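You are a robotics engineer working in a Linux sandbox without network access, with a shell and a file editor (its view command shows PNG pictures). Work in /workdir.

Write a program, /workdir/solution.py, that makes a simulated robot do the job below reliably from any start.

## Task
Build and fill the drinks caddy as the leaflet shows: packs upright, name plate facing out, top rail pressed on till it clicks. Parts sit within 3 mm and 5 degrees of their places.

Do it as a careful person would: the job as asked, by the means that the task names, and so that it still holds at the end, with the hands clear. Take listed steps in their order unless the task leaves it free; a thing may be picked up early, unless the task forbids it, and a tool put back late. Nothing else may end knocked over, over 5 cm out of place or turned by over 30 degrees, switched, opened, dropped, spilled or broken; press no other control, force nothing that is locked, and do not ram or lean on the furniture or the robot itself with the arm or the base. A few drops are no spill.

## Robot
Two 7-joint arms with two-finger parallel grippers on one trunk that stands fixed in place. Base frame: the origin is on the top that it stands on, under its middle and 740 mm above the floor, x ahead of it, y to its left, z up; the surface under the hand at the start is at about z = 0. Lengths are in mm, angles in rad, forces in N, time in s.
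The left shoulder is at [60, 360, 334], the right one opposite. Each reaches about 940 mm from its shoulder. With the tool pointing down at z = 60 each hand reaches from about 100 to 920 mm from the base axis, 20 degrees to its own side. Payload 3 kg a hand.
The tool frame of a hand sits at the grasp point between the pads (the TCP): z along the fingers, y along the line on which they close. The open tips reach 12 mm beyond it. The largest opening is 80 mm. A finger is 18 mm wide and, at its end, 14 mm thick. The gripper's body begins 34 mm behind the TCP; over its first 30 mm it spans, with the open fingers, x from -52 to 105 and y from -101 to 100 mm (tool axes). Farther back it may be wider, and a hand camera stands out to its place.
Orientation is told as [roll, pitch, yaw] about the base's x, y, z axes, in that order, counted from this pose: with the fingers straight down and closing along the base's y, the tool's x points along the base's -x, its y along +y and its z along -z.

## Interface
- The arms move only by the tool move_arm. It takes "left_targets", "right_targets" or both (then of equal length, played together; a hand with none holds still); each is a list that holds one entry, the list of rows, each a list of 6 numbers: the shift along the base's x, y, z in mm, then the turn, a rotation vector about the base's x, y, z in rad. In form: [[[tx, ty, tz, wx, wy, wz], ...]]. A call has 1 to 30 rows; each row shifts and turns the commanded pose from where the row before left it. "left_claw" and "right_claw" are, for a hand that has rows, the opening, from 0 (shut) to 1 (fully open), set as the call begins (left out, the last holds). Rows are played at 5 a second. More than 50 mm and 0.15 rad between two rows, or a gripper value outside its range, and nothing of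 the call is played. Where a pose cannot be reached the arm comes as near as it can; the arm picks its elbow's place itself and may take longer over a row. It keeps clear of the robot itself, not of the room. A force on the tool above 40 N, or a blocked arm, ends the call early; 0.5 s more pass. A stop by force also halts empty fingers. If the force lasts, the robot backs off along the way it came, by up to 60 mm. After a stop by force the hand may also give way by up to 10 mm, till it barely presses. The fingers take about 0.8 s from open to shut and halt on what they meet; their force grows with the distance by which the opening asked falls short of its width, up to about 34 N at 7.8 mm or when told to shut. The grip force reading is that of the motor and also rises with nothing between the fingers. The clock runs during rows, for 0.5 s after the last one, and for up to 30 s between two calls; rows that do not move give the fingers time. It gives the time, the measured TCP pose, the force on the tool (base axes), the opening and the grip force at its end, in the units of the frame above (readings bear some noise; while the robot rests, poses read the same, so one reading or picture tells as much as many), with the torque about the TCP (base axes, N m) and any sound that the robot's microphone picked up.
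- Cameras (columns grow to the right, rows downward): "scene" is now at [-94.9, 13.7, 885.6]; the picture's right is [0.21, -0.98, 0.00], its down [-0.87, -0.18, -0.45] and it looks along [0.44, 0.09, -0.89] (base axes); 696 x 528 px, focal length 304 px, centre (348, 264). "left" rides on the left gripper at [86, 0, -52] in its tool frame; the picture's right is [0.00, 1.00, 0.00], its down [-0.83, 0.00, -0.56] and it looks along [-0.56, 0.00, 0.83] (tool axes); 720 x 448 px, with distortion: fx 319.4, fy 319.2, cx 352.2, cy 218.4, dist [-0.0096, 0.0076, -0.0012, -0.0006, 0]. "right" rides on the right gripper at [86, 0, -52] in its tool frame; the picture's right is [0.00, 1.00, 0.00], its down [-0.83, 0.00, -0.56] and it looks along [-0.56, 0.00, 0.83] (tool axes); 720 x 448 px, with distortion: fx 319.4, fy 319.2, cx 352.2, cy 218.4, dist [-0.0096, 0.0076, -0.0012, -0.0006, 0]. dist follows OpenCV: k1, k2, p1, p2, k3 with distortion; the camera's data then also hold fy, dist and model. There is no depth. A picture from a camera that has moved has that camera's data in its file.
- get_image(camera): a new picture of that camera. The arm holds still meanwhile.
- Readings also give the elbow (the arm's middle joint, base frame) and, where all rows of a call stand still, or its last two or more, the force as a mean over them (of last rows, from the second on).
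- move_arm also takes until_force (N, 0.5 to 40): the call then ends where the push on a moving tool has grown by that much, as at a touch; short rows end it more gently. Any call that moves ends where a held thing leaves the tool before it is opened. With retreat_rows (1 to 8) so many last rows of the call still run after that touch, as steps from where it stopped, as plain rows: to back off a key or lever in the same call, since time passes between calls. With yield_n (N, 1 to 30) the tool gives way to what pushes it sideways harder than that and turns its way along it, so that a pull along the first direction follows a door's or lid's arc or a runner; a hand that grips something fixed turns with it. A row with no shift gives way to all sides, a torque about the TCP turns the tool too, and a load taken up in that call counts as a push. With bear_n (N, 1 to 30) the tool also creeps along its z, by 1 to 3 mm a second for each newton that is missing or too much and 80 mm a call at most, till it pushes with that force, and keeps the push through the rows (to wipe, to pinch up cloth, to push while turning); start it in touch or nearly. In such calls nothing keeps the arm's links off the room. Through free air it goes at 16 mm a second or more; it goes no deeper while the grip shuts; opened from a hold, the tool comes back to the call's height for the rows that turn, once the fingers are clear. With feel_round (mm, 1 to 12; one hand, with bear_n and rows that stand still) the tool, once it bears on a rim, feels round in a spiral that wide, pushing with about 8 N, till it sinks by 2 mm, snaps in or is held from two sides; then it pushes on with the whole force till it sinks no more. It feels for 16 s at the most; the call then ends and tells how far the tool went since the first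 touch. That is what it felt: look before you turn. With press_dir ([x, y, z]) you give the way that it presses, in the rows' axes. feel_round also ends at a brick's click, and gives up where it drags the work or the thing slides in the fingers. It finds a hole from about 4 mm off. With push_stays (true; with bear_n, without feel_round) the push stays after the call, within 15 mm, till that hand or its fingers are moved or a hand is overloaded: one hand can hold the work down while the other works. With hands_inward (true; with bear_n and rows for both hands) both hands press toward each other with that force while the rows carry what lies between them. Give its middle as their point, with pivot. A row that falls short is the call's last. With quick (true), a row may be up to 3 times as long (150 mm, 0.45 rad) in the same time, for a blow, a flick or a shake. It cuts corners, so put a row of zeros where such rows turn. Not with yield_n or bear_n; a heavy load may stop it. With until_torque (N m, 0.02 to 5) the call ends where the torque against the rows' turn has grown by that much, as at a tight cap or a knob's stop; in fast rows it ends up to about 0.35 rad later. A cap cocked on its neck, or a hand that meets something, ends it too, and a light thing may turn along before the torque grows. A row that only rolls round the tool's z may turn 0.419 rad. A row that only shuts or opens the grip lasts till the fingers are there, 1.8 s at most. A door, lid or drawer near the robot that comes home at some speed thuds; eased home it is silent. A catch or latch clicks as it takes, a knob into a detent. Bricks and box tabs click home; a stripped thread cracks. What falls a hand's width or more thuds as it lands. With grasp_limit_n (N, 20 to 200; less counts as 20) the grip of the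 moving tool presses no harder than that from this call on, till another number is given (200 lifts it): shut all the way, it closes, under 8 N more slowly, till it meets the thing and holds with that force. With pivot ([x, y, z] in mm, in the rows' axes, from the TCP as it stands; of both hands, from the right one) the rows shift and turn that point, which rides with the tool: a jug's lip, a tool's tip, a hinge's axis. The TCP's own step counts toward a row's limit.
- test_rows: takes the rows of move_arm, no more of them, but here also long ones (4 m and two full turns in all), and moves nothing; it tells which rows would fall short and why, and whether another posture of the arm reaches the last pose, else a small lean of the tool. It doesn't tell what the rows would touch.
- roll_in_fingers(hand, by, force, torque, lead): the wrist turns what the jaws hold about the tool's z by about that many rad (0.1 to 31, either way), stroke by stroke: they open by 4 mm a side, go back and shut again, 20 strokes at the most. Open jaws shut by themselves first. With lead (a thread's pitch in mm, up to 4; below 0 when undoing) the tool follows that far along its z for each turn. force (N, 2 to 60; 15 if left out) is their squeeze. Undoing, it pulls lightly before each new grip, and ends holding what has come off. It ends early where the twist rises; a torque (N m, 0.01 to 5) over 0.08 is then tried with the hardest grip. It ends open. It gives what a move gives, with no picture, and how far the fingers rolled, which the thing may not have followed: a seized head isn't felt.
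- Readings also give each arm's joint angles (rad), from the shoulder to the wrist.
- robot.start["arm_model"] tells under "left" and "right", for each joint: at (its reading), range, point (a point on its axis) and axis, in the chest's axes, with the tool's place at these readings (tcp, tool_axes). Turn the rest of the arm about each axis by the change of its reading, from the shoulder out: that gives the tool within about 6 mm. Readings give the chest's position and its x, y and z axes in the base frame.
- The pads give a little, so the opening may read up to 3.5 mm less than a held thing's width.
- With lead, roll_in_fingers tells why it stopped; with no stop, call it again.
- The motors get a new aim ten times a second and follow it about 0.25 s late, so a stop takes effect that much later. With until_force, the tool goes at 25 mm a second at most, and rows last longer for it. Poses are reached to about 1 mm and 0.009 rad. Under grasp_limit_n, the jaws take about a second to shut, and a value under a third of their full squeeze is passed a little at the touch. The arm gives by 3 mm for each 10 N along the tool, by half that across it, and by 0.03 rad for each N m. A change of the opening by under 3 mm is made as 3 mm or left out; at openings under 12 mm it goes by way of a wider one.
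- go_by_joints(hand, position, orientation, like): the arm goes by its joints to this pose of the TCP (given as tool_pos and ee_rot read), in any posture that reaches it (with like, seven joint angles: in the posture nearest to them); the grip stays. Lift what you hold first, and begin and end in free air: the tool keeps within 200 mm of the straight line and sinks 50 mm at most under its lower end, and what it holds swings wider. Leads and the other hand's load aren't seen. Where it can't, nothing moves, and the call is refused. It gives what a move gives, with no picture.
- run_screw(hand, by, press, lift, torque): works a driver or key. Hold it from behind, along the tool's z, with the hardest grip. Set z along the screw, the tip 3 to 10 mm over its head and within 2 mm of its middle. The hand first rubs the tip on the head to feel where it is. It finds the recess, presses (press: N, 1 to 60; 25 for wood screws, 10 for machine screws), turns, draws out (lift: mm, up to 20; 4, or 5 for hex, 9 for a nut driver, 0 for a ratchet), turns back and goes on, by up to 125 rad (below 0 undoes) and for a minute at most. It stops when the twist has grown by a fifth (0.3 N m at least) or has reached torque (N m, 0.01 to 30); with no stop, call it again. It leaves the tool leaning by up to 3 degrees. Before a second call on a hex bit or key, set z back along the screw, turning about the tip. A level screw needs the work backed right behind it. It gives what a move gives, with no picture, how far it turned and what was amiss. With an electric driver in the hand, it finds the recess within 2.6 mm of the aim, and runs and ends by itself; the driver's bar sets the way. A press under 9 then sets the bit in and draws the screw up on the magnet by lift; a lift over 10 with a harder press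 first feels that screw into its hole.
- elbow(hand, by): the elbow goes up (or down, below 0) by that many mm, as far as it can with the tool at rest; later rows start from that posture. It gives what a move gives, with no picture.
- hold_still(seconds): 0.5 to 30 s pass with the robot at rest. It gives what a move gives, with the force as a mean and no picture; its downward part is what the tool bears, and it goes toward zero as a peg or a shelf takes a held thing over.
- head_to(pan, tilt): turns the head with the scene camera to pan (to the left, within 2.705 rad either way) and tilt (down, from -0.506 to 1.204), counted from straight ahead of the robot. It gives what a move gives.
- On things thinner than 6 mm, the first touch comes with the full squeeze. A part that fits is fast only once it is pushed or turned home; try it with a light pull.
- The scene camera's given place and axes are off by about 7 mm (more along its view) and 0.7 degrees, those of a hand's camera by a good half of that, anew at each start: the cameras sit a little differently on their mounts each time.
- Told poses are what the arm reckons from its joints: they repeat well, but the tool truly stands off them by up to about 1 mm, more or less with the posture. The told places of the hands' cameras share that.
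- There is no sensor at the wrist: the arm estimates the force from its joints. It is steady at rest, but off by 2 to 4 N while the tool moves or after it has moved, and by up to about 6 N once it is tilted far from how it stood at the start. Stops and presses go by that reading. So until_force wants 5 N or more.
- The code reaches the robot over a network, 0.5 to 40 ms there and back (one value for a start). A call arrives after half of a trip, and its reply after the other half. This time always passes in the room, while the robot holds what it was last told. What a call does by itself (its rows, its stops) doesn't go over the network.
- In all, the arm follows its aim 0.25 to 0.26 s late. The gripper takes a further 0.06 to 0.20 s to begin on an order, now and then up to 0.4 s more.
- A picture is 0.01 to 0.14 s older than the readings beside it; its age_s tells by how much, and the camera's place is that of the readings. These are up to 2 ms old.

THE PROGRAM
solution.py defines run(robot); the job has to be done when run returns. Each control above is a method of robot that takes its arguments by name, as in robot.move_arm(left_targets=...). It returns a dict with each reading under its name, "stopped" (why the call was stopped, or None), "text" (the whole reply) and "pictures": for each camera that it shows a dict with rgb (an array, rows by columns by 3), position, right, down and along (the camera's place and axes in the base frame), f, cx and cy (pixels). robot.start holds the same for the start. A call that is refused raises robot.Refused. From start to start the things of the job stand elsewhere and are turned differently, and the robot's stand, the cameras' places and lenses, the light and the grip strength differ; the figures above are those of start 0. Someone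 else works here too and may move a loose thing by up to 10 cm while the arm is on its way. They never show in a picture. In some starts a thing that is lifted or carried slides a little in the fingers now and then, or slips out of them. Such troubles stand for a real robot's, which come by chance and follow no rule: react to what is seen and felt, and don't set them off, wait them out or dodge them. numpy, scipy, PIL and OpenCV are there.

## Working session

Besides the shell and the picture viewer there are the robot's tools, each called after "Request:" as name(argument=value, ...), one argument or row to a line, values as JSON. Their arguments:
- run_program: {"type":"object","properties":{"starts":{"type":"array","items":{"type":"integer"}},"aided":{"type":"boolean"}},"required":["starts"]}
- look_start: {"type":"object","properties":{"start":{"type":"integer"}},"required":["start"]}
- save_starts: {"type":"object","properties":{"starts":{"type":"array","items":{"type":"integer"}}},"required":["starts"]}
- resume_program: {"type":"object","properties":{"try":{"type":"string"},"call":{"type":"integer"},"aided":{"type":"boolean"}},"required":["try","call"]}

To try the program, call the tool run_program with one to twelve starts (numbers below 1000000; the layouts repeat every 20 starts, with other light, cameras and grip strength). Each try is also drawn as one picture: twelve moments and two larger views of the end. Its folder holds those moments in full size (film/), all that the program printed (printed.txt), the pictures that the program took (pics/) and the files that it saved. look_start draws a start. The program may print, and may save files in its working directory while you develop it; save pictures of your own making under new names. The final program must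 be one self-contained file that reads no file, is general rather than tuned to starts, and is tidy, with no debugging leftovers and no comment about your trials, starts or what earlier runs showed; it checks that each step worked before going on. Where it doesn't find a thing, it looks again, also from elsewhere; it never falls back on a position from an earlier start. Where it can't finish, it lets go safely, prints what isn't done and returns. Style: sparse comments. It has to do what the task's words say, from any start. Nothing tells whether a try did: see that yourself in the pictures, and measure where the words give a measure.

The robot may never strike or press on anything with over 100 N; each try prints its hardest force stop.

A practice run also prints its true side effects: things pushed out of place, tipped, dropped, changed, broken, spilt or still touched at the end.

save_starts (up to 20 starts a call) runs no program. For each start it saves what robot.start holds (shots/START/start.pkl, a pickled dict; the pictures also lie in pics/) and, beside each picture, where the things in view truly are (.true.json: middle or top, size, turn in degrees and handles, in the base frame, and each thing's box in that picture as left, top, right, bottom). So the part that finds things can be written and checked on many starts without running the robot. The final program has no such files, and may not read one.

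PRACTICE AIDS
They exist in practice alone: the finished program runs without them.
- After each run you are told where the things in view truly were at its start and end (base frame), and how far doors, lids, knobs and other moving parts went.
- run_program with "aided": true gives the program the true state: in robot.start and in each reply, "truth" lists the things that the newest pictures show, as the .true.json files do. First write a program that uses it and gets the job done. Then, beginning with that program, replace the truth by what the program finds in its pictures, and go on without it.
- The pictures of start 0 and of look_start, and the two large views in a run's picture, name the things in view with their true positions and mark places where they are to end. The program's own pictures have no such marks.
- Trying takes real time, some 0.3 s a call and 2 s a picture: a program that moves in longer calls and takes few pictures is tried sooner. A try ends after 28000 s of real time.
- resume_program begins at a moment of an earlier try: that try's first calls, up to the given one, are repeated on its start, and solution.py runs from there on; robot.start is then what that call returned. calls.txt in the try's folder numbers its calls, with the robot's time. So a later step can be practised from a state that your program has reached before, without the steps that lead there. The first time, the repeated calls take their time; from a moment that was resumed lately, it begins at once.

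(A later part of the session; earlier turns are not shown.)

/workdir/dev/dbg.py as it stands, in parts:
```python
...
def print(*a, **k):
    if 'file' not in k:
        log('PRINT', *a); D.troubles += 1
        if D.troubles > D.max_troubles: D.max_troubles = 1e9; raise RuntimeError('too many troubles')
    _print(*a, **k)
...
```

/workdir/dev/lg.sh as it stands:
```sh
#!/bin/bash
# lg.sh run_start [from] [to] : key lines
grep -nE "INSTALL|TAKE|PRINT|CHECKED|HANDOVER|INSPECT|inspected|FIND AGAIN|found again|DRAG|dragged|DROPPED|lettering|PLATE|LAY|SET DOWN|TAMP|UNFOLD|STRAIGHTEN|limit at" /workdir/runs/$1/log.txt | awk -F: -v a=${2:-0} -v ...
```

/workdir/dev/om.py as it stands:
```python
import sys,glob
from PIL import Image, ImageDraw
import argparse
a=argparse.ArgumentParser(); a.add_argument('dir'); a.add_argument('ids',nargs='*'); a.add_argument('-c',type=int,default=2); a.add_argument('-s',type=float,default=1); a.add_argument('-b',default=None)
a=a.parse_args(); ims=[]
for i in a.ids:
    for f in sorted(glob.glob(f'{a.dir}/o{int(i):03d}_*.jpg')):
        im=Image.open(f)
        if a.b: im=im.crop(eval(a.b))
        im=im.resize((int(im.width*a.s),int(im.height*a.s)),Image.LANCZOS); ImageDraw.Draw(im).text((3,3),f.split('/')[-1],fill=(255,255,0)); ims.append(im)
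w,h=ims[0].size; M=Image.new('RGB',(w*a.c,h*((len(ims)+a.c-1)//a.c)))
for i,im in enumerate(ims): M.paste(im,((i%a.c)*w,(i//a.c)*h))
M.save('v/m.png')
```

```bash
cd /workdir && dev/lg.sh 026_start120 | awk '/PRINT/{f=1} f' | head -90
```

```text
293:[140 307s r771] PRINT Trying again: it may have slid in the fingers
294:[140 307s r771] INSPECT middle wall [   1.7    1.2   43.4 -179.9  -11.4  179.8]
302:[145 325s r826] inspected [  -0.3    0.1   53.4 -180.   -11.4  179.9]
334:[158 350s r898] CHECKED middle wall True 
335:[158 350s r915] === INSTALL divider
336:[158 350s r915] TAKE divider left [318.  -55.1  10.8   0.   -0.   90.1] grasp [ 23.    0.   41.5 180.  -21.8 180. ] w 6.0 cost 3.3 goal [294.3 283.2  18.1   0.    0.   -0.3]
377:[175 393s r1007] CHECKED divider True 
378:[175 393s r1013] === INSTALL divider
379:[175 393s r1014] TAKE divider right [272.  -55.2  10.7   0.1   0.   90.1] grasp [ 23.    0.   41.5 180.  -21.8 180. ] w 6.0 cost 2.7 goal [293.9 227.5  17.7   0.    0.   -0.8]
385:[178 405s r1029] STRAIGHTEN left [-0.13  0.12 -0.63  2.1   0.08  0.95 -0.06] -> [-0.7   0.1  -0.04  2.1   0.01  0.95 -0.01] lag [-0.42  0.2  -0.36 -0.38  0.07 -0.12]
391:[181 414s r1043] STRAIGHTEN right [ 0.33  0.26  0.7   2.5  -0.48  0.85 -0.14] -> [ 1.01  0.19  0.04  2.52 -0.27  0.79 -0.29] lag [-0.53  0.12 -0.22  0.09 -0.06 -0.18]
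432:[198 442s r1126] CHECKED divider True 
433:[198 442s r1129] === INSTALL divider
434:[198 442s r1129] TAKE divider right [ 226.  -195.    10.5    0.    -0.    90. ] grasp [ 23.    0.   41.5 180.  -21.8 180. ] w 6.0 cost 1.6 goal [293.4 171.6  18.3   0.    0.   -0.4]
471:[213 474s r1216] CHECKED divider True 
472:[213 474s r1219] === INSTALL divider
473:[213 474s r1220] TAKE divider right [226.  -55.2  10.5   0.   -0.1  90.1] grasp [ 23.    0.   41.5 180.  -11.5 180. ] w 6.0 cost 1.1 goal [293.2 115.5  18.4   0.    0.   -0.3]
512:[229 506s r1304] CHECKED divider True 
513:[229 506s r1304] === INSTALL divider
514:[229 506s r1305] TAKE divider right [ 272.  -194.9   10.5    0.    -0.    89.9] grasp [-23.    0.   41.5 180.  -11.5 180. ] w 6.0 cost 3.1 goal [292.9  60.2  18.3   0.    0.   -0.4]
517:[230 512s r1316] STRAIGHTEN right [ 1.42 -0.27 -0.97  3.03 -0.88  0.53 -0.27] -> [ 1.42 -0.27 -0.97  3.03 -0.88  0.53 -0.27] lag [-0.12 -0.04 -0.33  0.07 -0.08 -0.04]
535:[238 527s r1361] STRAIGHTEN right [ 1.66  0.21 -0.57  2.42  0.47  0.69  0.71] -> [1.06 0.17 0.01 2.43 0.28 0.65 0.84] lag [ 0.38 -0.26 -0.04 -0.11 -0.21  0.09]
560:[248 542s r1406] CHECKED divider True 
561:[248 542s r1410] === INSTALL berry
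562:[248 542s r1414] TAKE berry right [ 391.4 -287.    23.3   19.4  -90.    85.9] grasp [ 11.6   0.   73.  180.  -55.6 180. ] w 25.3 cost 7.0 goal [316.9 255.8  18.4   0.    0.  -90.4]
568:[251 557s r1436] STRAIGHTEN right [ 0.52  0.23 -0.67  2.63  0.95  0.88 -2.82] -> [-0.17  0.18  0.    2.65  0.81  0.78 -2.72] lag [ 0.21 -0.16 -0.11 -0.19  0.15  0.17]
587:[260 578s r1495] STRAIGHTEN right [0.56 0.51 0.67 1.97 2.21 0.18 0.43] -> [1.13 0.4  0.04 2.03 2.15 0.38 0.71] lag [-0.15  0.02 -0.27  0.    0.19  0.05]
606:[267 588s r1528] CHECKED berry True 
607:[267 588s r1534] === INSTALL chai
608:[267 588s r1535] TAKE chai right [448.1 -26.8  10.3   0.    0.1 166.5] grasp [  0.   0.  77. 180.   0.  -0.] w 25.3 cost 0.7 goal [316.4 142.9  18.    0.    0.  -90.3]
614:[270 598s r1549] STRAIGHTEN right [ 1.17  0.27 -0.44  2.36  0.22  0.55  0.79] -> [ 0.7   0.24  0.01  2.36 -0.02  0.54  0.96] lag [-0.08  0.18  0.05 -0.28  0.02 -0.12]
647:[283 620s r1613] CHECKED chai True 
648:[283 620s r1620] === INSTALL coffee
649:[283 620s r1627] TAKE malt right [462.1 -79.    9.9  -0.1  -0.2  10.4] grasp [  0.   0.  72. 180.   0. -90.] w 45.3 cost 1.0 goal [ 568. -200.    0.    0.    0.   90.]
664:[289 639s r1659] SET DOWN malt
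667:[290 642s r1668] PRINT Trying again: it slipped out of the fingers
668:[290 642s r1668] FIND AGAIN malt [ 480.3 -126.7  223.4    0.5    0.2    3.2]
679:[300 659s r1716] found again [ 507.6  -87.6   23.1 -118.6   89.7  -81.4]  lost: []
680:[300 659s r1719] === INSTALL coffee
681:[300 659s r1719] TAKE coffee right [ 463.1 -124.9    9.9   -0.1   -0.2    5.6] grasp [  0.    0.   72.  180.   11.5  -0. ] w 25.3 cost 0.8 goal [316.5 200.1  18.6   0.    0.  -90.4]
701:[309 699s r1789] STRAIGHTEN right [ 0.71  0.36  0.42  2.11 -0.1   0.53 -0.38] -> [ 1.12  0.33  0.01  2.1   0.16  0.53 -0.57] lag [ 0.14 -0.26  0.08  0.13  0.11  0.01]
720:[316 710s r1811] CHECKED coffee True 
721:[316 710s r1813] === INSTALL malt
722:[316 710s r1817] TAKE malt right [ 507.6  -87.6   23.1 -118.6   89.7  -81.4] grasp [-11.6   0.   25.   -0.   90.    0. ] w 25.3 cost 6.1 goal None
737:[322 724s r1835] HANDOVER from right malt [-11.7   0.   24.8 180.   89.9 180. ]
743:[325 737s r1864] STRAIGHTEN right [ 0.46  0.39 -0.49  2.13  1.27  1.51 -2.45] -> [ 0.02  0.35 -0.02  2.14  1.16  1.38 -2.41] lag [ 0.38 -0.23 -0.6   0.   -0.07  0.07]
750:[329 745s r1883] STRAIGHTEN left [ 0.23  0.58  0.67  1.56 -0.19  0.98 -0.5 ] -> [ 0.48  0.51  0.34  1.55  0.02  0.98 -0.62] lag [-0.07 -0.12  0.26  0.26  0.25 -0.01]
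769:[338 759s r1916] STRAIGHTEN right [-0.12  0.13 -0.65  2.1   0.1   0.94 -0.07] -> [-0.7   0.1  -0.05  2.1   0.01  0.94 -0.01] lag [ 0.14 -0.23 -0.35  0.04 -0.04 -0.09]
773:[340 762s r1925] PRINT Trying again: it may have slid in the fingers
774:[340 762s r1925] INSPECT malt [  0.6   0.7  76.8 179.9 -11.    0.1]
782:[345 782s r1981] inspected [   0.9    0.6   77.3 -180.   -10.9   -0.1]
803:[353 797s r2019] CHECKED malt True 
804:[353 797s r2023] === INSTALL orange
805:[353 797s r2028] TAKE orange left [ 377.1 -159.9   10.3   -0.1   -0.    27.7] grasp [   0.     0.    72.  -180.    21.8  -90. ] w 45.3 cost 1.8 goal [271.  255.4  18.3   0.    0.   89.6]
811:[356 808s r2041] STRAIGHTEN left [ 0.49  0.79  0.67  1.6  -0.47  1.33 -2.92] -> [ 0.75  0.69  0.34  1.61 -0.24  1.26 -3.05] lag [ 0.15 -0.38 -0.15  0.14 -0.22  0.07]
844:[369 830s r2102] CHECKED orange True 
845:[369 830s r2107] === INSTALL cocoa
846:[369 830s r2108] TAKE cocoa left [447.1  41.1   0.1  -0.   -0.   10.6] grasp [  0.    0.   72.  180.  -21.8 180. ] w 25.3 cost 0.7 goal [270.1 199.1  18.6   0.    0.  -90.4]
863:[376 852s r2144] PRINT Trying again: it slipped out of the fingers
864:[376 852s r2144] FIND AGAIN cocoa [389.3  77.  204.5  -4.4 -19.2 -52.3]
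870:[379 858s r2152] STRAIGHTEN left [-0.31  0.11 -0.45  2.1   0.06  0.94 -0.04] -> [-0.72  0.1  -0.03  2.1   0.01  0.94 -0.  ] lag [0.34 0.02 0.06 0.03 0.03 0.  ]
876:[382 866s r2163] STRAIGHTEN right [0.22 0.06 0.65 2.5  1.5  0.41 1.06] -> [0.8  0.04 0.06 2.5  1.51 0.44 1.05] lag [ 0.08 -0.02  0.37  0.1   0.18 -0.09]
885:[391 879s r2231] found again [405.2  68.3  23.5  92.5 -89.9  74. ]  lost: []
886:[391 879s r2237] === INSTALL cocoa
887:[391 879s r2241] TAKE cocoa right [405.2  68.3  23.5  92.5 -89.9  74. ] grasp [ 11.6   0.   25.  180.   78.5  -0. ] w 25.3 cost 6.1 goal None
903:[398 923s r2285] HANDOVER from right cocoa [ 11.8   0.   25.1 180.   78.7  -0. ]
910:[402 941s r2326] STRAIGHTEN right [ 0.53  0.58 -0.65  2.09  1.48  1.88 -3.13] -> [-0.05  0.47 -0.02  2.09  1.29  1.62 -3.09] lag [-0.16  0.05 -0.15 -0.03 -0.1   0.06]
918:[407 955s r2379] STRAIGHTEN left [ 0.46  0.4   0.47  1.86 -0.93  0.58 -2.96] -> [ 0.64  0.37  0.27  1.88 -0.82  0.53 -3.02] lag [-0.44 -0.29 -0.04  0.05  0.1   0.32]
937:[416 970s r2419] STRAIGHTEN right [ 0.06  0.15 -0.83  2.09  0.14  0.95 -0.1 ] -> [-0.68  0.1  -0.07  2.1   0.01  0.95 -0.01] lag [-0.04 -0.21  0.07  0.07  0.15 -0.02]
940:[417 971s r2422] PRINT Trying again: it slipped out of the fingers
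941:[417 971s r2422] FIND AGAIN cocoa [ 534.5 -121.8  184.8   20.2   -1.   -51.3]
948:[421 984s r2437] STRAIGHTEN left [-0.29  0.11 -0.47  2.1   0.06  0.94 -0.04] -> [-0.7   0.1  -0.06  2.1   0.01  0.94 -0.  ] lag [-0.19  0.31 -0.39 -0.22  0.25  0.06]
954:[424 990s r2445] STRAIGHTEN right [-0.01  0.08  0.42  2.4   0.54  0.59  1.54] -> [0.41 0.07 0.01 2.4  0.59 0.6  1.5 ] lag [-0.41 -0.09 -0.16  0.14 -0.09 -0.08]
963:[433 1006s r2507] found again [ 566.2  -67.6   23.7 -132.2   89.5  -42.8]  lost: []
964:[433 1006s r2512] === INSTALL cocoa
965:[433 1006s r2514] TAKE cocoa right [ 566.2  -67.6   23.7 -132.2   89.5  -42.8] grasp [-11.6   0.   25.    0.   78.5   0. ] w 25.3 cost 6.4 goal None
980:[439 1044s r2565] HANDOVER from right cocoa [-11.9   0.   25.6   0.   78.3   0. ]
989:[444 1059s r2604] STRAIGHTEN left [ 0.25  0.55  0.61  1.62 -0.13  0.92 -0.55] -> [ 0.48  0.49  0.32  1.62  0.07  0.91 -0.66] lag [-0.07  0.29 -0.38  0.14  0.07  0.09]
1008:[453 1074s r2636] STRAIGHTEN right [ 0.23  0.18 -1.01  2.1   0.2   0.95 -0.14] -> [-0.7   0.1  -0.05  2.1   0.01  0.94 -0.01] lag [ 0.14 -0.15 -0.47  0.11  0.05 -0.12]
1029:[461 1088s r2668] CHECKED cocoa True 
1030:[461 1088s r2675] === INSTALL lemon
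1031:[461 1088s r2687] TAKE lemon right [ 498.3 -287.3   23.   141.9  -90.    -4. ] grasp [ 11.6   0.   25.  180.   78.5  -0. ] w 25.3 cost 6.7 goal None
1048:[468 1112s r2746] HANDOVER from right lemon [ 11.9  -0.   24.9 180.   78.2  -0. ]
1051:[469 1118s r2777] PRINT Trying again: it slipped out of the fingers
1052:[469 1118s r2777] FIND AGAIN lemon [ 436.2 -270.4  159.9  -65.3  -46.6  -72.7]
1063:[479 1136s r2851] found again [ 380.5 -201.5   23.2   90.     0.1  135.1]  lost: []
1064:[479 1136s r2855] === INSTALL lemon
1065:[479 1136s r2860] TAKE lemon left [ 380.5 -201.5   23.2   90.     0.1  135.1] grasp [ 0.   6.6  9.  90.  90.   0. ] w 45.3 cost 9.1 goal None
1082:[486 1186s r2920] HANDOVER from left lemon [  0.    6.3   9.3   0.   89.7 -90. ]
1085:[487 1190s r2928] PRINT Trying again: it slipped out of the fingers
```

```bash
cd /workdir && for s in 120 124 125 127 129; do echo == $s; grep -n -B4 "slipped out" runs/026_start$s/log.txt | grep -E "move_arm|slipped|go_by" | cut -c1-260; done
```

```text
== 120
665-[290 642s r1668]     move_arm r 21 {} p [480.7, -127.2, 295.0] F [-1.0, 0.0, -1.0] w 0.0 gf 29.7 STOP in row 6 (right hand): the held thing left the tool heard: thud
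667:[290 642s r1668] PRINT Trying again: it slipped out of the fingers
861-[376 852s r2144]     move_arm l 18 {} p [378.5, 99.2, 273.0] F [0.9, 1.1, -0.8] w 0.0 gf 30.4 STOP in row 9 (left hand): the held thing left the tool heard: thud
863:[376 852s r2144] PRINT Trying again: it slipped out of the fingers
938-[417 971s r2422]     move_arm l 26 {} p [514.5, -135.7, 252.6] F [2.3, 2.5, -0.1] w 0.0 gf 30.1 STOP in row 4 (left hand): the held thing left the tool heard: thud
940:[417 971s r2422] PRINT Trying again: it slipped out of the fingers
1049-[469 1118s r2777]     move_arm r 30 {} p [458.2, -264.0, 175.5] F [-0.9, 0.5, -1.3] w 0.0 gf 30.8 STOP in row 17 (right hand): the held thing left the tool heard: thud
1051:[469 1118s r2777] PRINT Trying again: it slipped out of the fingers
1083-[487 1190s r2928]     move_arm l 23 {} p [467.3, -196.6, 139.1] F [-0.1, 1.5, -2.3] w 0.0 gf 30.2 STOP in row 11 (left hand): the held thing left the tool 
1085:[487 1190s r2928] PRINT Trying again: it slipped out of the fingers
1116-[506 1265s r3087]     move_arm l 1 {'left_claw': 0.0} p [463.0, -212.4, 29.9] F [1.0, 1.8, 1.2] w 44.7 gf 38.2  
1119-[507 1267s r3093]     move_arm l 4 {} p [463.2, -211.5, 70.4] F [-0.3, 0.7, 0.2] w 10.6 gf 0.1 STOP in row 4 (left hand): the held thing left the tool 
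1120:[507 1267s r3093] PRINT Trying again: it slipped out of the fingers
1163-[531 1352s r3304]     move_arm l 21 {} p [549.9, -188.6, 192.3] F [1.6, 1.1, -2.7] w 0.0 gf 30.2 STOP in row 18 (left hand): the held thing left the tool 
1165:[531 1352s r3304] PRINT Trying again: it slipped out of the fingers
== 124
121-[69 179s r425]     move_arm r 30 {} p [556.6, -351.3, 222.5] F [0.1, -0.4, 0.3] w 0.0 gf 30.7 STOP in row 25 (right hand): the held thing left the tool heard: thud
123:[69 179s r425] PRINT Trying again: it slipped out of the fingers
457-[213 524s r1319]     move_arm r 1 {'right_claw': 0.0} p [272.3, -172.1, 52.5] F [1.9, 1.6, -0.7] w 5.5 gf 41.3  
460-[214 525s r1323]     move_arm r 4 {} p [272.0, -172.4, 91.9] F [0.7, 1.1, -1.7] w 0.0 gf 31.9 STOP in row 4 (right hand): the held thing left the tool 
461:[214 525s r1323] PRINT Trying again: it slipped out of the fingers
== 125
569-[256 588s r1480]     move_arm l 1 {'left_claw': 0.0} p [317.9, -141.4, 52.4] F [-0.4, -1.9, 2.1] w 5.4 gf 29.5  
572-[257 589s r1484]     move_arm l 4 {} p [317.6, -141.0, 92.5] F [1.3, -2.4, -0.5] w 0.0 gf 23.3 STOP in row 4 (left hand): the held thing left the tool 
573:[257 589s r1484] PRINT Trying again: it slipped out of the fingers
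== 127
254-[126 283s r647]     move_arm l 25 {'until_force': 10} p [282.4, 187.5, 75.6] F [0.2, 0.5, -1.1] w 0.0 gf 23.7 STOP in row 24 (left hand): the held thing left the tool 
255:[126 283s r647] PRINT Trying again: it slipped out of the fingers
860-[383 915s r2112]     move_arm r 1 {'right_claw': 0.0} p [449.7, -15.6, 87.1] F [0.8, -1.2, 1.1] w 25.3 gf 30.4  
863-[384 916s r2115]     move_arm r 4 {} p [449.3, -15.8, 126.6] F [-0.5, -1.4, -0.7] w 21.0 gf 0.0  
864:[384 916s r2115] PRINT Trying again: it slipped out of the fingers
1023-[452 1090s r2485]     move_arm r 30 {} p [493.1, -225.3, 187.8] F [-1.9, -0.9, 0.6] w 0.0 gf 20.7 STOP in row 21 (right hand): the held thing left the tool heard: thud
1025:[452 1090s r2485] PRINT Trying again: it slipped out of the fingers
1182-[525 1270s r2912]     move_arm l 1 {'left_claw': 0.0} p [438.3, 502.6, 75.5] F [-0.3, 0.4, -0.2] w 15.7 gf 29.9  
1185-[526 1271s r2915]     move_arm l 4 {} p [438.1, 502.2, 116.1] F [-1.9, 0.9, -1.1] w 11.0 gf 0.1  
1186:[526 1271s r2915] PRINT Trying again: it slipped out of the fingers
== 129
139-[77 189s r515]     move_arm r 18 {} p [320.3, 273.8, 151.5] F [1.1, -0.1, -0.9] w 0.0 gf 30.6 STOP in row 18 (right hand): the held thing left the tool heard: thud
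141:[77 189s r515] PRINT Trying again: it slipped out of the fingers
```

```bash
cd /workdir && sed -n '76,108p' runs/026_start128/log.txt | cut -c1-240; grep -h "STRAIGHTEN" runs/026_*/log.txt | awk '{print}' | python3 -c "
import sys,re
for l in sys.stdin:
    m=re.findall(r'\[([^\]]*)\]',l); a=[float(x) for x in m[1].split()]; b=[float(x) for x in m[2].split()]
    if abs(a[2])>1.2: print(l.strip()[:150])
"
```

```text
[51 103s r323] found orange [457.7 -92.2   9.9  -0.2   0.   56.6]
[51 103s r323] found cocoa [ 396.6 -165.     9.9   -0.1   -0.2   37.5]
[51 103s r323] found lemon [ 446.7 -233.    10.2   -0.2   -0.    90.3]
[51 103s r323] found mint [420.5 -23.1   9.8  -0.1   0.1 106.4]
[51 103s r323] found name plate [ 318.6 -195.2   10.     0.     0.    90. ]
[51 103s r323] mount left [ 1.   -3.16 -2.08  0.42 -0.02 -0.09]
[51 103s r323] mount right [-4.29  1.95  3.09  0.22 -0.35  0.5 ]
[51 103s r332] === INSTALL name plate
[52 135s r370]     move_arm r 12 {'right_claw': 1.0} p [283.9, -182.5, 156.2] F [0.4, 0.9, 1.5] w 79.9 gf 0.0  
[52 135s r370]       lag [-0.01  0.08  0.28  0.07 -0.1   0.16] q [ 1.32 -0.61 -0.89  3.03 -0.78  0.68  1.58]
[52 135s r370] STRAIGHTEN right [ 1.32 -0.61 -0.89  3.03 -0.78  0.68  1.58] -> [ 1.32 -0.61 -0.89  3.03 -0.78  0.68  1.58] lag [-0.01  0.08  0.28  0.07 -0.1   0.16]
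[53 135s r372] spot name plate pic 22 True sup 0.87 [ 318.4 -194.9   10.2   -0.     0.    90. ] moved [-0.28  0.33  0.27  0.01 -0.03 -0.03] 
[53 135s r372] lettering 1 [0.55, 0.034]
[53 135s r372] PLATE read [ -0.28   0.33   0.27   0.01   0.03 179.97]
[53 135s r375] TAKE cocoa right [ 396.6 -165.     9.9   -0.1   -0.2   37.5] grasp [  0.    0.   72.  180.  -11.5 180. ] w 25.3 cost 0.2 goal [ 568. -250.    0.    0.    0.    0.]
[54 140s r381]     move_arm r 10 {'right_claw': 0.47} p [396.5, -164.4, 121.5] F [0.1, 1.3, 0.3] w 37.1 gf 0.1  
[54 140s r381]       lag [-0.22  0.25 -0.16 -0.04 -0.09  0.02] q [ 2.18 -0.4  -1.73  2.6  -0.63  0.8   0.34]
[55 142s r382]     elbow r 0 {'hand': 'right', 'by': 200} p [396.3, -164.3, 121.5] F [0.8, 1.4, 0.7] w 37.1 gf 0.0  right hand out of reach, approached as far as the arm can: row 1
[55 142s r382] STRAIGHTEN right [ 2.18 -0.4  -1.73  2.6  -0.63  0.8   0.34] -> [ 2.49 -0.1  -1.98  2.63 -0.2   0.68  0.03] lag [-0.42  0.35 -0.16  0.   -0.06  0.01]
[56 142s r384] spot cocoa pic 23 True sup 0.86 [ 396.2 -164.5    9.6   -0.     0.    37.5] moved [-0.45  0.51 -0.33 -0.03  0.2   0.02] 
[56 142s r384] close on cocoa right [ 396.2 -164.5    9.6   -0.     0.    37.5] grasp [  0.    0.   72.  180.  -11.5 180. ] 
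[57 144s r387]     move_arm r 4 {'until_force': 10} p [396.6, -164.0, 93.8] F [1.1, 1.8, 1.2] w 37.1 gf 0.0  
[57 144s r387]       lag [-0.07  0.27  0.36 -0.19  0.11 -0.02] q [ 2.53 -0.29 -2.08  2.6  -0.48  0.66  0.23]
[58 145s r389]     move_arm r 3 {'until_force': 10} p [396.8, -164.7, 81.2] F [1.0, -0.2, 0.9] w 37.1 gf 0.0  
[58 145s r389]       lag [ 0.07 -0.17  0.13  0.05  0.05  0.03] q [ 2.54 -0.36 -2.1   2.59 -0.6   0.65  0.31]
[59 146s r391]     move_arm r 1 {'right_claw': 0.0} p [396.8, -164.7, 81.2] F [1.2, -0.1, 0.9] w 25.2 gf 40.3  
[59 146s r391]       lag [ 0.07 -0.17  0.13  0.12 -0.05  0.03] q [ 2.54 -0.36 -2.1   2.59 -0.6   0.65  0.31]
[59 146s r391] closed True [ -0.2   0.   71.8 180.  -11.1 180. ]
[60 147s r395]     move_arm r 4 {} p [396.9, -164.2, 121.6] F [1.0, 0.4, -1.8] w 25.2 gf 39.9  
[60 147s r395]       lag [ 0.17  0.33  0.53  0.12 -0.05  0.03] q [ 2.28 -0.22 -1.8   2.62 -0.37  0.71  0.15]
[60 147s r395] taken True
[60 147s r395] SET DOWN cocoa
[61 153s r413]     move_arm r 20 {} p [470.3, -742.7, 273.6] F [0.7, 1.5, 0.1] w 25.2 gf 39.6  
[536 1367s r3330] STRAIGHTEN left [-2.02  0.41  1.36  2.08 -0.47  1.03  0.33] -> [-0.74  0.1  -0.01  2.1   0.    0.94  0.  ] lag [-0.06  0.34  0.31  0
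[64 159s r410] STRAIGHTEN right [ 1.74 -0.97 -1.59  2.73 -1.08  1.05 -1.79] -> [ 0.4  -0.1   0.    2.82  0.21  0.59 -2.7 ] lag [ 0.05  0.07  0.33 -0.0
[62 152s r398] STRAIGHTEN right [ 1.32 -0.55 -1.35  2.86 -1.16  0.83 -0.58] -> [ 0.14 -0.18 -0.04  2.94 -0.51  0.45 -1.02] lag [-0.2  -0.07  0.22 -0.0
[63 157s r386] STRAIGHTEN right [ 1.73 -0.41 -1.42  2.77 -0.96  0.77 -0.42] -> [ 0.44 -0.1  -0.03  2.83 -0.39  0.52 -0.82] lag [ 0.28  0.38  0.16 -0.0
[58 154s r361] STRAIGHTEN right [ 2.14 -1.   -1.71  2.44 -1.05  1.13 -1.95] -> [ 2.49 -0.28 -2.03  2.52 -0.26  0.7  -2.49] lag [ 0.16 -0.24  0.05  0.0
[68 173s r410] STRAIGHTEN right [ 0.55  0.47 -1.4   2.07  0.53  1.05 -0.38] -> [-0.69  0.1  -0.06  2.1   0.01  0.94 -0.01] lag [ 0.14  0.47 -0.16  0.0
[105 242s r592] STRAIGHTEN left [-0.75 -0.66  1.24  2.68  0.94  1.49 -2.98] -> [ 0.47 -0.24  0.    2.75  0.51  1.1  -2.61] lag [-0.03  0.54 -0.13  0.0
[130 288s r700] STRAIGHTEN left [-0.44 -0.49  1.24  2.63  1.03  1.31  0.47] -> [ 0.79 -0.17  0.02  2.69  0.68  0.98  0.72] lag [-0.14 -0.45 -0.04 -0.0
[28 46s r78] STRAIGHTEN left [ 2.07 -0.45 -1.29  2.76 -0.74  0.66 -2.22] -> [ 0.94 -0.17 -0.02  2.81 -0.01  0.5  -2.75] lag [ 0.07  0.52  0.48 -0.13 -
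[66 157s r349] STRAIGHTEN right [-0.95 -0.71  1.41  2.86  1.27  0.96  0.59] -> [ 0.29 -0.19  0.02  2.95  0.5   0.43  1.09] lag [ 0.75  0.29  0.34 -0.0
[365 878s r2159] STRAIGHTEN left [-1.48 -1.03  2.02  1.52  0.96  0.95  0.92] -> [-1.86 -0.7   2.62  1.58  0.28  0.72  1.24] lag [ 0.24  0.42 -0.01  0.
[374 914s r2256] STRAIGHTEN left [-2.    0.38  1.33  2.08 -0.44  1.01  0.31] -> [-0.79  0.1   0.04  2.1  -0.    0.94  0.01] lag [-0.27 -0.06 -0.22 -0.
[397 967s r2382] STRAIGHTEN left [-1.48 -1.02  2.03  1.52  0.95  0.94  0.93] -> [-1.93 -0.67  2.7   1.58  0.21  0.71  1.29] lag [-0.18 -0.1   0.81  0.
[406 1004s r2478] STRAIGHTEN left [-2.    0.37  1.32  2.08 -0.43  1.02  0.3 ] -> [-0.74  0.1  -0.    2.1  -0.    0.94  0.  ] lag [-0.21 -0.29 -0.43 -0
[454 1131s r2807] STRAIGHTEN left [ 0.41  0.27 -1.22  2.09  0.32  0.98 -0.22] -> [-0.73  0.1  -0.02  2.1   0.    0.94 -0.  ] lag [-0.34  0.43 -0.14  0
[62 151s r363] STRAIGHTEN right [-0.6  -0.43  1.99  2.46  2.27  0.56  0.95] -> [-0.86 -0.29  2.24  2.43  2.3   0.44  0.8 ] lag [ 0.23  0.17 -0.04 -0.0
[81 187s r435] STRAIGHTEN right [-2.56 -0.71  1.62  2.04  0.78  1.2  -0.52] -> [-0.76  0.1   0.01  2.09  0.    0.95  0.  ] lag [ 0.01  0.08 -0.46  0.1
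[287 687s r1608] STRAIGHTEN left [-1.07 -0.61  2.24  2.18  0.4   0.99 -0.66] -> [-1.46 -0.44  2.63  2.19  0.1   0.93 -0.44] lag [-0.01  0.14 -0.    0.
[297 725s r1700] STRAIGHTEN left [-2.05  0.46  1.4   2.08 -0.53  1.05  0.36] -> [-0.74  0.1  -0.01  2.1   0.    0.94 -0.01] lag [ 0.12 -0.51  0.15 -0.
[55 142s r382] STRAIGHTEN right [ 2.18 -0.4  -1.73  2.6  -0.63  0.8   0.34] -> [ 2.49 -0.1  -1.98  2.63 -0.2   0.68  0.03] lag [-0.42  0.35 -0.16  0. 
[23 41s r78] STRAIGHTEN left [ 1.71 -0.56 -1.31  2.79 -0.87  0.73 -2.49] -> [ 0.6  -0.21 -0.04  2.85 -0.01  0.5  -3.1 ] lag [ 0.49  0.32  0.04 -0.17  
```

```bash
cd /workdir && dev/lg.sh 026_start125 900 | grep -v STRAIGHT | tail -32; grep -n "spot base" runs/026_start125/log.txt | tail -60 | cut -c1-170 | awk '{if (NR<14 || $0 ~ /True/) print}'
```

```text
1019:[448 1026s r2434] === INSTALL cocoa
1020:[448 1026s r2435] TAKE cocoa right [ 567.9 -249.6   -0.6   -0.     0.     0.1] grasp [  0.    0.   72.  180.  -11.5 180. ] w 25.3 cost 1.1 goal [246.4 120.2  18.4   0.    0.   22.9]
1060:[465 1064s r2521] CHECKED cocoa True 
1061:[465 1064s r2523] === INSTALL orange
1062:[465 1064s r2527] TAKE orange right [ 491.2 -184.5   14.2   89.8   -0.2  112.6] grasp [ 0.  10.6  9.  90.  90.   0. ] w 45.3 cost 8.7 goal None
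1077:[471 1078s r2546] HANDOVER from right orange [  0.   10.6   8.9 180.   89.8  90. ]
1128:[494 1130s r2718] CHECKED orange True 
1129:[494 1130s r2718] === INSTALL top rail
1130:[494 1130s r2719] TAKE top rail left [431.9 396.7  10.7   0.3   0.1  93.8] grasp [  0.    0.   64.9 180.   11.5  -0. ] w 15.2 cost 0.4 goal [229.7  88.5  64.4   0.    0.   23. ]
1149:[502 1144s r2751] FIND AGAIN base [ 229.7   88.5    0.4    0.     0.  -157. ]
1150:[502 1144s r2753] PRINT Looking again: the base is missing
1173:[514 1163s r2810] PRINT Looking again: the base is missing
1174:[514 1163s r2810] PRINT Trying again: the base is not to be found
1175:[514 1163s r2810] INSPECT top rail [  0.3  -0.1  65.1 180.   11.7  -0.2]
1184:[520 1211s r2916] inspected [ -0.3  -0.   64.8 180.   11.6  -0.2]
1189:[522 1218s r2939] FIND AGAIN base [ 343.8 -221.4    0.     0.     0.   -94. ]
1190:[522 1218s r2940] PRINT Looking again: the base is missing
1209:[532 1241s r3037] found again [229.6  88.2   0.3   0.    0.   22.8]  lost: []
1210:[532 1241s r3037] PRINT Trying again: the base has been moved
1211:[532 1241s r3037] INSPECT top rail [ -0.4  -0.   64.9 180.   11.6  -0.2]
1220:[538 1279s r3179] inspected [ -0.3  -0.1  65.  180.   11.7  -0.2]
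1225:[540 1288s r3207] FIND AGAIN base [229.6  88.2   0.3   0.    0.   22.8]
1226:[540 1288s r3208] PRINT Looking again: the base is missing
1249:[552 1308s r3276] PRINT Looking again: the base is missing
1250:[552 1308s r3276] PRINT Trying again: the base is not to be found
1251:[552 1308s r3276] INSPECT top rail [ -0.3  -0.1  65.  180.   11.6  -0.2]
1260:[558 1353s r3389] inspected [ -0.5  -0.1  64.7 180.   11.6  -0.2]
1265:[560 1360s r3408] FIND AGAIN base [ 345.7 -221.6    0.     0.     0.   -91.7]
1266:[560 1360s r3409] PRINT Looking again: the base is missing
1285:[570 1382s r3479] found again [229.5  88.2   0.1   0.    0.   22.8]  lost: []
1286:[570 1382s r3479] PRINT Trying again: the base has been moved
1287:[570 1382s r3479] LAY DOWN top rail
420:[192 453s r1131] spot base pic 47 True sup 0.80 [ 230.4   88.4   -0.2    0.     0.  -157. ] moved [ 0.42 -0.4   0.15  0.    0.   -0.01] 
437:[199 465s r1165] spot base pic 48 True sup 0.84 [ 230.3   88.6   -0.2    0.     0.  -157.1] moved [-0.08  0.2  -0.05  0.    0.   -0.02] 
498:[225 525s r1326] spot base pic 53 True sup 0.81 [ 230.1   88.2    0.1    0.     0.  -157. ] moved [-0.23 -0.41  0.35  0.    0.    0.02] 
519:[234 540s r1367] spot base pic 54 True sup 0.83 [ 230.2   88.7   -0.2    0.     0.  -157. ] moved [ 0.12  0.57 -0.32  0.    0.   -0.  ] 
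625:[285 674s r1661] spot base pic 65 True sup 0.75 [ 230.1   89.6   -0.1    0.     0.  -157.2] moved [-0.1   0.84  0.12  0.    0.   -0.17] 
644:[293 687s r1690] spot base pic 66 True sup 0.73 [ 229.9   88.9   -0.     0.     0.  -157.2] moved [-0.2  -0.64  0.1   0.    0.    0.02] 
716:[325 754s r1814] spot base pic 71 True sup 0.86 [ 230.1   88.3    0.     0.     0.  -157.1] moved [ 0.2  -0.62  0.04  0.    0.    0.13] 
733:[332 766s r1843] spot base pic 72 True sup 0.85 [ 229.8   88.3   -0.1    0.     0.  -157. ] moved [-0.31 -0.01 -0.15  0.    0.    0.01] 
763:[344 797s r1911] spot base pic 74 True sup 0.83 [ 230.3   88.7   -0.5    0.     0.  -157. ] moved [ 0.53  0.4  -0.4   0.    0.    0.02] 
778:[350 808s r1937] spot base pic 75 True sup 0.79 [ 230.2   88.8   -0.5    0.     0.  -157. ] moved [-0.17  0.11 -0.01  0.    0.   -0.01] 
804:[360 827s r1978] spot base pic 77 True sup 0.82 [ 230.6   89.    -0.5    0.     0.  -157. ] moved [0.39 0.21 0.04 0.   0.   0.02] 
819:[366 838s r2003] spot base pic 78 True sup 0.83 [ 230.5   89.2   -0.2    0.     0.  -157. ] moved [-0.1   0.17  0.26  0.    0.    0.01] 
841:[374 858s r2048] spot base pic 80 True sup 0.79 [ 230.    88.6    0.2    0.     0.  -157.1] moved [-0.48 -0.55  0.37  0.    0.   -0.08] 
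856:[380 868s r2074] spot base pic 81 True sup 0.71 [ 229.9   88.9   -0.1    0.     0.  -157.1] moved [-0.07  0.27 -0.3   0.    0.   -0.03] 
878:[388 887s r2115] spot base pic 83 True sup 0.79 [ 229.6   88.    -0.2    0.     0.  -157.1] moved [-0.36 -0.91 -0.05  0.    0.    0.03] 
895:[395 899s r2143] spot base pic 84 True sup 0.81 [ 229.5   88.1   -0.1    0.     0.  -157.1] moved [-0.09  0.14  0.14  0.    0.   -0.  ] 
953:[422 973s r2326] spot base pic 88 True sup 0.77 [ 230.    88.4    0.     0.     0.  -156.9] moved [0.58 0.27 0.11 0.   0.   0.22] 
968:[428 984s r2347] spot base pic 89 True sup 0.74 [ 229.8   88.3    0.2    0.     0.  -156.9] moved [-0.19 -0.12  0.15  0.    0.   -0.03] 
1001:[442 1014s r2407] spot base pic 91 True sup 0.73 [ 229.7   88.4   -0.2    0.     0.  -157.1] moved [-0.15  0.12 -0.37  0.    0.   -0.19] 
1016:[448 1026s r2432] spot base pic 92 True sup 0.78 [ 229.6   88.1    0.4    0.     0.  -157.1] moved [-0.1  -0.27  0.55  0.    0.    0.03] 
1043:[459 1053s r2494] spot base pic 94 True sup 0.77 [ 229.7   88.6    0.4    0.     0.  -157.1] moved [0.09 0.48 0.   0.   0.   0.01] 
1058:[465 1064s r2521] spot base pic 95 True sup 0.77 [ 229.8   88.7    0.1    0.     0.  -157. ] moved [ 0.09  0.11 -0.28  0.    0.    0.07] 
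1109:[487 1118s r2669] spot base pic 99 True sup 0.75 [ 229.6   88.4    0.6    0.     0.  -157.1] moved [-0.19 -0.38  0.45  0.    0.   -0.09] 
1126:[494 1130s r2718] spot base pic 100 True sup 0.74 [ 229.7   88.5    0.4    0.     0.  -157. ] moved [ 0.12  0.17 -0.12  0.    0.    0.05] 
1201:[532 1241s r3031] spot base pic 111 True sup 0.75 [229.6  88.2   0.3   0.    0.   22.8] moved [-2.36  1.48  0.28  0.    0.    0.21] 
1202:[532 1241s r3032] spot base pic 111 True sup 0.79 [ 229.6   88.3    0.3    0.     0.  -157.2] moved [-2.39  1.5   0.27  0.    0.    0.15] 
1208:[532 1241s r3037] spot base pic 111 True sup 0.48 [ 205.9  161.3   -0.7    0.     0.  -157.1] moved [-4.06 -1.47 -0.65  0.    0.   -2.04] 
1277:[570 1382s r3475] spot base pic 127 True sup 0.74 [229.5  88.2   0.1   0.    0.   22.8] moved [-2.29  1.68  0.1   0.    0.    0.14] 
1278:[570 1382s r3476] spot base pic 127 True sup 0.78 [ 229.5   88.1    0.2    0.     0.  -157.3] moved [-2.3   1.65  0.15  0.    0.    0.08] 
1279:[570 1382s r3477] spot base pic 127 True sup 0.75 [229.5  88.    0.3   0.    0.   22.8] moved [ 5.66  7.49  0.31  0.    0.   -2.1 ] 
1280:[570 1382s r3477] spot base pic 127 True sup 0.79 [ 229.4   87.9    0.4    0.     0.  -157.2] moved [ 5.56  7.4   0.41  0.    0.   -2.11] 
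1282:[570 1382s r3478] spot base pic 127 True sup 0.49 [ 200.3  157.3    0.4    0.     0.  -156.9] moved [-1.55 -1.14  0.4   0.    0.    0.44] 
1284:[570 1382s r3479] spot base pic 127 True sup 0.48 [ 205.6  160.8   -0.6    0.     0.  -157.1] moved [-4.22 -1.73 -0.61  0.    0.   -1.99] 
```

```bash
cd /workdir && grep -nE "INSTALL|TAKE|PRINT|CHECKED|INSPECT|inspected|FIND AGAIN|found again|spot|grasp |crept|ROCK|LAY" runs/026_start126/log.txt | awk '/INSTALL divider/{f=1} f' | cut -c1-190 | head -60
```

```text
379:[178 369s r878] === INSTALL divider
380:[178 369s r878] TAKE divider left [ 271.7 -154.8   10.6    0.2   -0.1   89.8] grasp [ 23.    0.   41.5 180.  -21.8 180. ] w 6.0 cost 4.6 goal [ 191.4  108.6   18.2    0.     0.  -114.4]
383:[180 389s r906] spot divider pic 44 True sup 0.85 [ 272.3 -154.7    9.9   -0.     0.    89.8] moved [ 0.65  0.13 -0.71 -0.08 -0.29 -0.07] 
384:[180 389s r907] close on divider left [ 272.3 -154.7    9.9   -0.     0.    89.8] grasp [ 23.    0.   41.5 180.  -21.8 180. ] 
398:[187 405s r947] grasp divider pic 45 sup 0.51 change in tool [-0.46  0.19  0.01 -0.02  0.03  0.09] at [ 190.5  109.    88.4    0.3   -0.2 -114.4] 
399:[187 405s r947] PRINT Trying again: it may have slid in the fingers
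400:[187 405s r947] INSPECT divider [  22.7   -0.2   41.7  180.   -21.9 -179.9]
405:[191 418s r997] grasp divider pic 47 sup 0.81 change in tool [ 0.78  0.    0.43 -0.04 -0.06  0.07] at [ 586.5 -187.7  147.5  -19.1  -50.6   44.4] 
408:[192 426s r1011] inspected [  27.2   -0.1   52.9  180.   -42.6 -179.8]
412:[195 435s r1040] grasp divider pic 48 sup 0.68 change in tool [ 0.56  0.02  0.05 -0.01 -0.02 -0.07] at [ 191.4  109.1   88.8    0.1   -0.1 -114.4] 
413:[195 435s r1040] spot base pic 48 True sup 0.70 [242.4  85.3  -0.1   0.    0.  155.7] moved [ 0.04 -0.18 -0.3   0.    0.    0.1 ] 
422:[198 441s r1057] crept to [55.8  1.4 42.5  0.1 -0.3 90. ]
425:[199 444s r1068] ROCKED to [56.   1.1 42.3 -0.1  0.  89.9]
428:[200 445s r1071] crept to [56.   1.4 41.5 -0.2  0.  89.9]
443:[206 456s r1098] crept to [55.5 -1.1 42.   0.2  0.1 90.2]
446:[207 459s r1109] ROCKED to [55.8 -0.4 41.3  0.2  0.2 90.1]
449:[208 461s r1114] crept to [56.   0.1 41.6  0.1  0.2 90.2]
460:[212 468s r1135] crept to [55.6  2.4 41.2 -0.1 -0.1 89.8]
463:[213 472s r1143] ROCKED to [55.9  2.6 40.7 -0.1 -0.1 89.8]
466:[214 473s r1147] crept to [55.5  2.9 40.5 -0.1 -0.2 89.8]
471:[216 476s r1154] PRINT Trying again: it stopped 50 mm above its place
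472:[216 476s r1154] INSPECT divider [  27.7   -0.1   52.6 -180.   -42.6 -179.9]
477:[220 488s r1198] grasp divider pic 50 sup 0.89 change in tool [ 1.33 -0.02  0.1  -0.   -0.05  0.02] at [ 561.1 -201.5  143.2   14.1  -31.  -157.7] 
480:[221 496s r1209] inspected [  25.4   -0.1   51.8 -180.   -41.4 -179.9]
483:[223 501s r1227] grasp divider pic 51 sup 0.73 change in tool [ 0.11 -0.11 -0.01 -0.04  0.    0.05] at [ 191.9  109.8   88.3    0.1    0.1 -114.1] 
484:[223 501s r1227] spot base pic 51 True sup 0.47 [242.6  85.1  -0.5   0.    0.  155.7] moved [ 0.21 -0.17 -0.41  0.    0.   -0.07] 
497:[228 510s r1249] crept to [56.   0.5 42.2  0.1  0.1 89.9]
500:[229 513s r1259] ROCKED to [56.4  0.6 41.8  0.1  0.1 89.9]
503:[230 514s r1262] crept to [56.2  1.2 41.8  0.1 -0.1 90. ]
518:[236 525s r1288] crept to [55.4 -0.4 42.1 -0.2 -0.1 90. ]
521:[237 528s r1297] ROCKED to [56.  -0.1 41.9 -0.3  0.1 90. ]
524:[238 529s r1302] crept to [56.1  0.1 41.8 -0.2 -0.1 90. ]
535:[242 537s r1320] crept to [54.9  2.2 41.5  0.3  0.3 90.1]
538:[243 540s r1329] ROCKED to [55.2  2.8 41.1  0.2  0.5 89.6]
541:[244 542s r1333] crept to [55.   2.9 41.1  0.1  0.2 89.6]
546:[246 544s r1340] PRINT Trying again: it stopped 49 mm above its place
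547:[246 544s r1340] INSPECT divider [  25.5    0.    51.7 -180.   -41.4 -179.8]
552:[250 559s r1398] grasp divider pic 53 sup 0.77 change in tool [ 0.47  0.12  0.02  0.01 -0.   -0.14] at [ 584.9 -187.3  149.4  -19.   -49.4   44.4] 
555:[251 568s r1409] inspected [  26.    -0.1   50.4 -179.9  -41.1 -180. ]
558:[253 576s r1433] grasp divider pic 54 sup 0.84 change in tool [-1.46 -0.27 -0.09 -0.06  0.05  0.33] at [ 191.4  108.6   86.7    0.1    0.2 -114. ] 
559:[253 576s r1433] spot base pic 54 True sup 0.48 [242.6  85.1  -0.4   0.    0.  155.7] moved [-0.03 -0.08  0.12  0.    0.    0.02] 
572:[258 584s r1456] crept to [55.5  0.8 43.4 -0.1 -0.1 90. ]
585:[263 594s r1478] crept to [55.5 -0.9 43.5  0.  -0.  90.1]
596:[267 601s r1495] crept to [55.9  1.9 43.3  0.1 -0.1 89.7]
601:[269 604s r1501] PRINT Trying again: it stopped 50 mm above its place
602:[269 604s r1501] INSPECT divider [  24.8    0.2   51.3  179.9  -41.  -179.5]
608:[274 619s r1551] grasp divider pic 56 sup 0.75 change in tool [-0.06  0.32  0.49  0.02 -0.04 -0.4 ] at [ 588.2 -186.5  146.1  -19.8  -52.4   45.5] 
611:[275 627s r1561] inspected [  29.5   -0.1   53.4 -179.7  -44.6  179.9]
614:[277 634s r1579] grasp divider pic 57 sup 0.80 change in tool [-1.07 -0.26  0.5  -0.06 -0.03  0.23] at [ 190.8  108.5   86.4   -0.4    0.  -114.4] 
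615:[277 634s r1580] spot base pic 57 False sup 0.45 [242.6  85.1  -0.4   0.    0.  155.7] moved [0. 0. 0. 0. 0. 0.] 
616:[277 634s r1580] FIND AGAIN base [242.6  85.1  -0.4   0.    0.  155.7]
627:[287 657s r1643] spot base pic 58 True sup 0.50 [242.1  85.4   0.2   0.    0.  155.5] moved [-0.63  0.19  0.16  0.    0.   -0.64] 
628:[287 657s r1646] spot base pic 58 False sup 0.39 [242.7  85.2   0.    0.    0.  -23.8] moved [0. 0. 0. 0. 0. 0.] 
629:[287 657s r1648] spot base pic 58 False sup 0.28 [230.7  91.2   0.    0.    0.  156.2] moved [0. 0. 0. 0. 0. 0.] 
630:[287 657s r1651] spot base pic 58 False sup 0.26 [230.7  91.2   0.    0.    0.  -23.8] moved [0. 0. 0. 0. 0. 0.] 
631:[287 657s r1652] spot base pic 58 False sup 0.25 [272.7 395.2   0.    0.    0.   90.5] moved [0. 0. 0. 0. 0. 0.] 
632:[287 657s r1653] spot base pic 58 False sup 0.25 [272.7 395.2   0.    0.    0.  -89.5] moved [0. 0. 0. 0. 0. 0.] 
633:[287 657s r1654] spot base pic 58 False sup 0.23 [336.7 395.2   0.    0.    0.   92.8] moved [0. 0. 0. 0. 0. 0.] 
634:[287 657s r1655] spot base pic 58 False sup 0.24 [336.7 395.2   0.    0.    0.  -87.2] moved [0. 0. 0. 0. 0. 0.] 
635:[287 657s r1655] found again [242.1  85.4   0.2   0.    0.  155.5]  lost: []
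```

```bash
cd /workdir && sed -n '1140,1150p' runs/026_start125/log.txt | cut -c1-200; python3 dev/om.py runs/026_start125 102 111 -s 0.7 -c 2; cp v/m.png v/m1.png; python3 dev/om.py runs/026_start126 45 47 48 51 -s 0.7 -c 2
```

```text
[499 1139s r2738]       lag [ 0.23  0.34 -0.73  0.05 -0.11 -0.18] q [-0.04  0.13 -0.03  2.75  0.67  0.34 -2.22]
[499 1139s r2738] closed True [  0.3  -0.   65.1 180.   11.7  -0. ]
[500 1140s r2741]     move_arm l 4 {} p [432.2, 395.6, 116.2] F [0.0, -2.5, -0.3] w 15.6 gf 29.6  
[500 1140s r2741]       lag [-0.37  0.14 -0.53  0.05 -0.11 -0.18] q [-0.04 -0.02 -0.07  2.78  0.49  0.44 -2.07]
[500 1140s r2741] taken True
[501 1144s r2750]     move_arm l 17 {} p [230.0, 89.4, 184.2] F [0.7, -0.6, 0.3] w 15.6 gf 30.1  
[501 1144s r2750]       lag [ 0.12  0.54 -0.36 -0.05 -0.05  0.14] q [ 0.61 -0.43  0.39  2.91  0.53  0.75 -2.19]
[502 1144s r2751] grasp top rail pic 102 sup 0.79 change in tool [-0.06 -0.1  -0.06 -0.01 -0.01 -0.19] at [229.9  89.4 118.9  -0.   -0.1  23.4] 
[502 1144s r2751] spot base pic 102 False sup 0.00 [ 229.7   88.5    0.4    0.     0.  -157. ] moved [0. 0. 0. 0. 0. 0.] 
[502 1144s r2751] FIND AGAIN base [ 229.7   88.5    0.4    0.     0.  -157. ]
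[502 1144s r2753] PRINT Looking again: the base is missing
```

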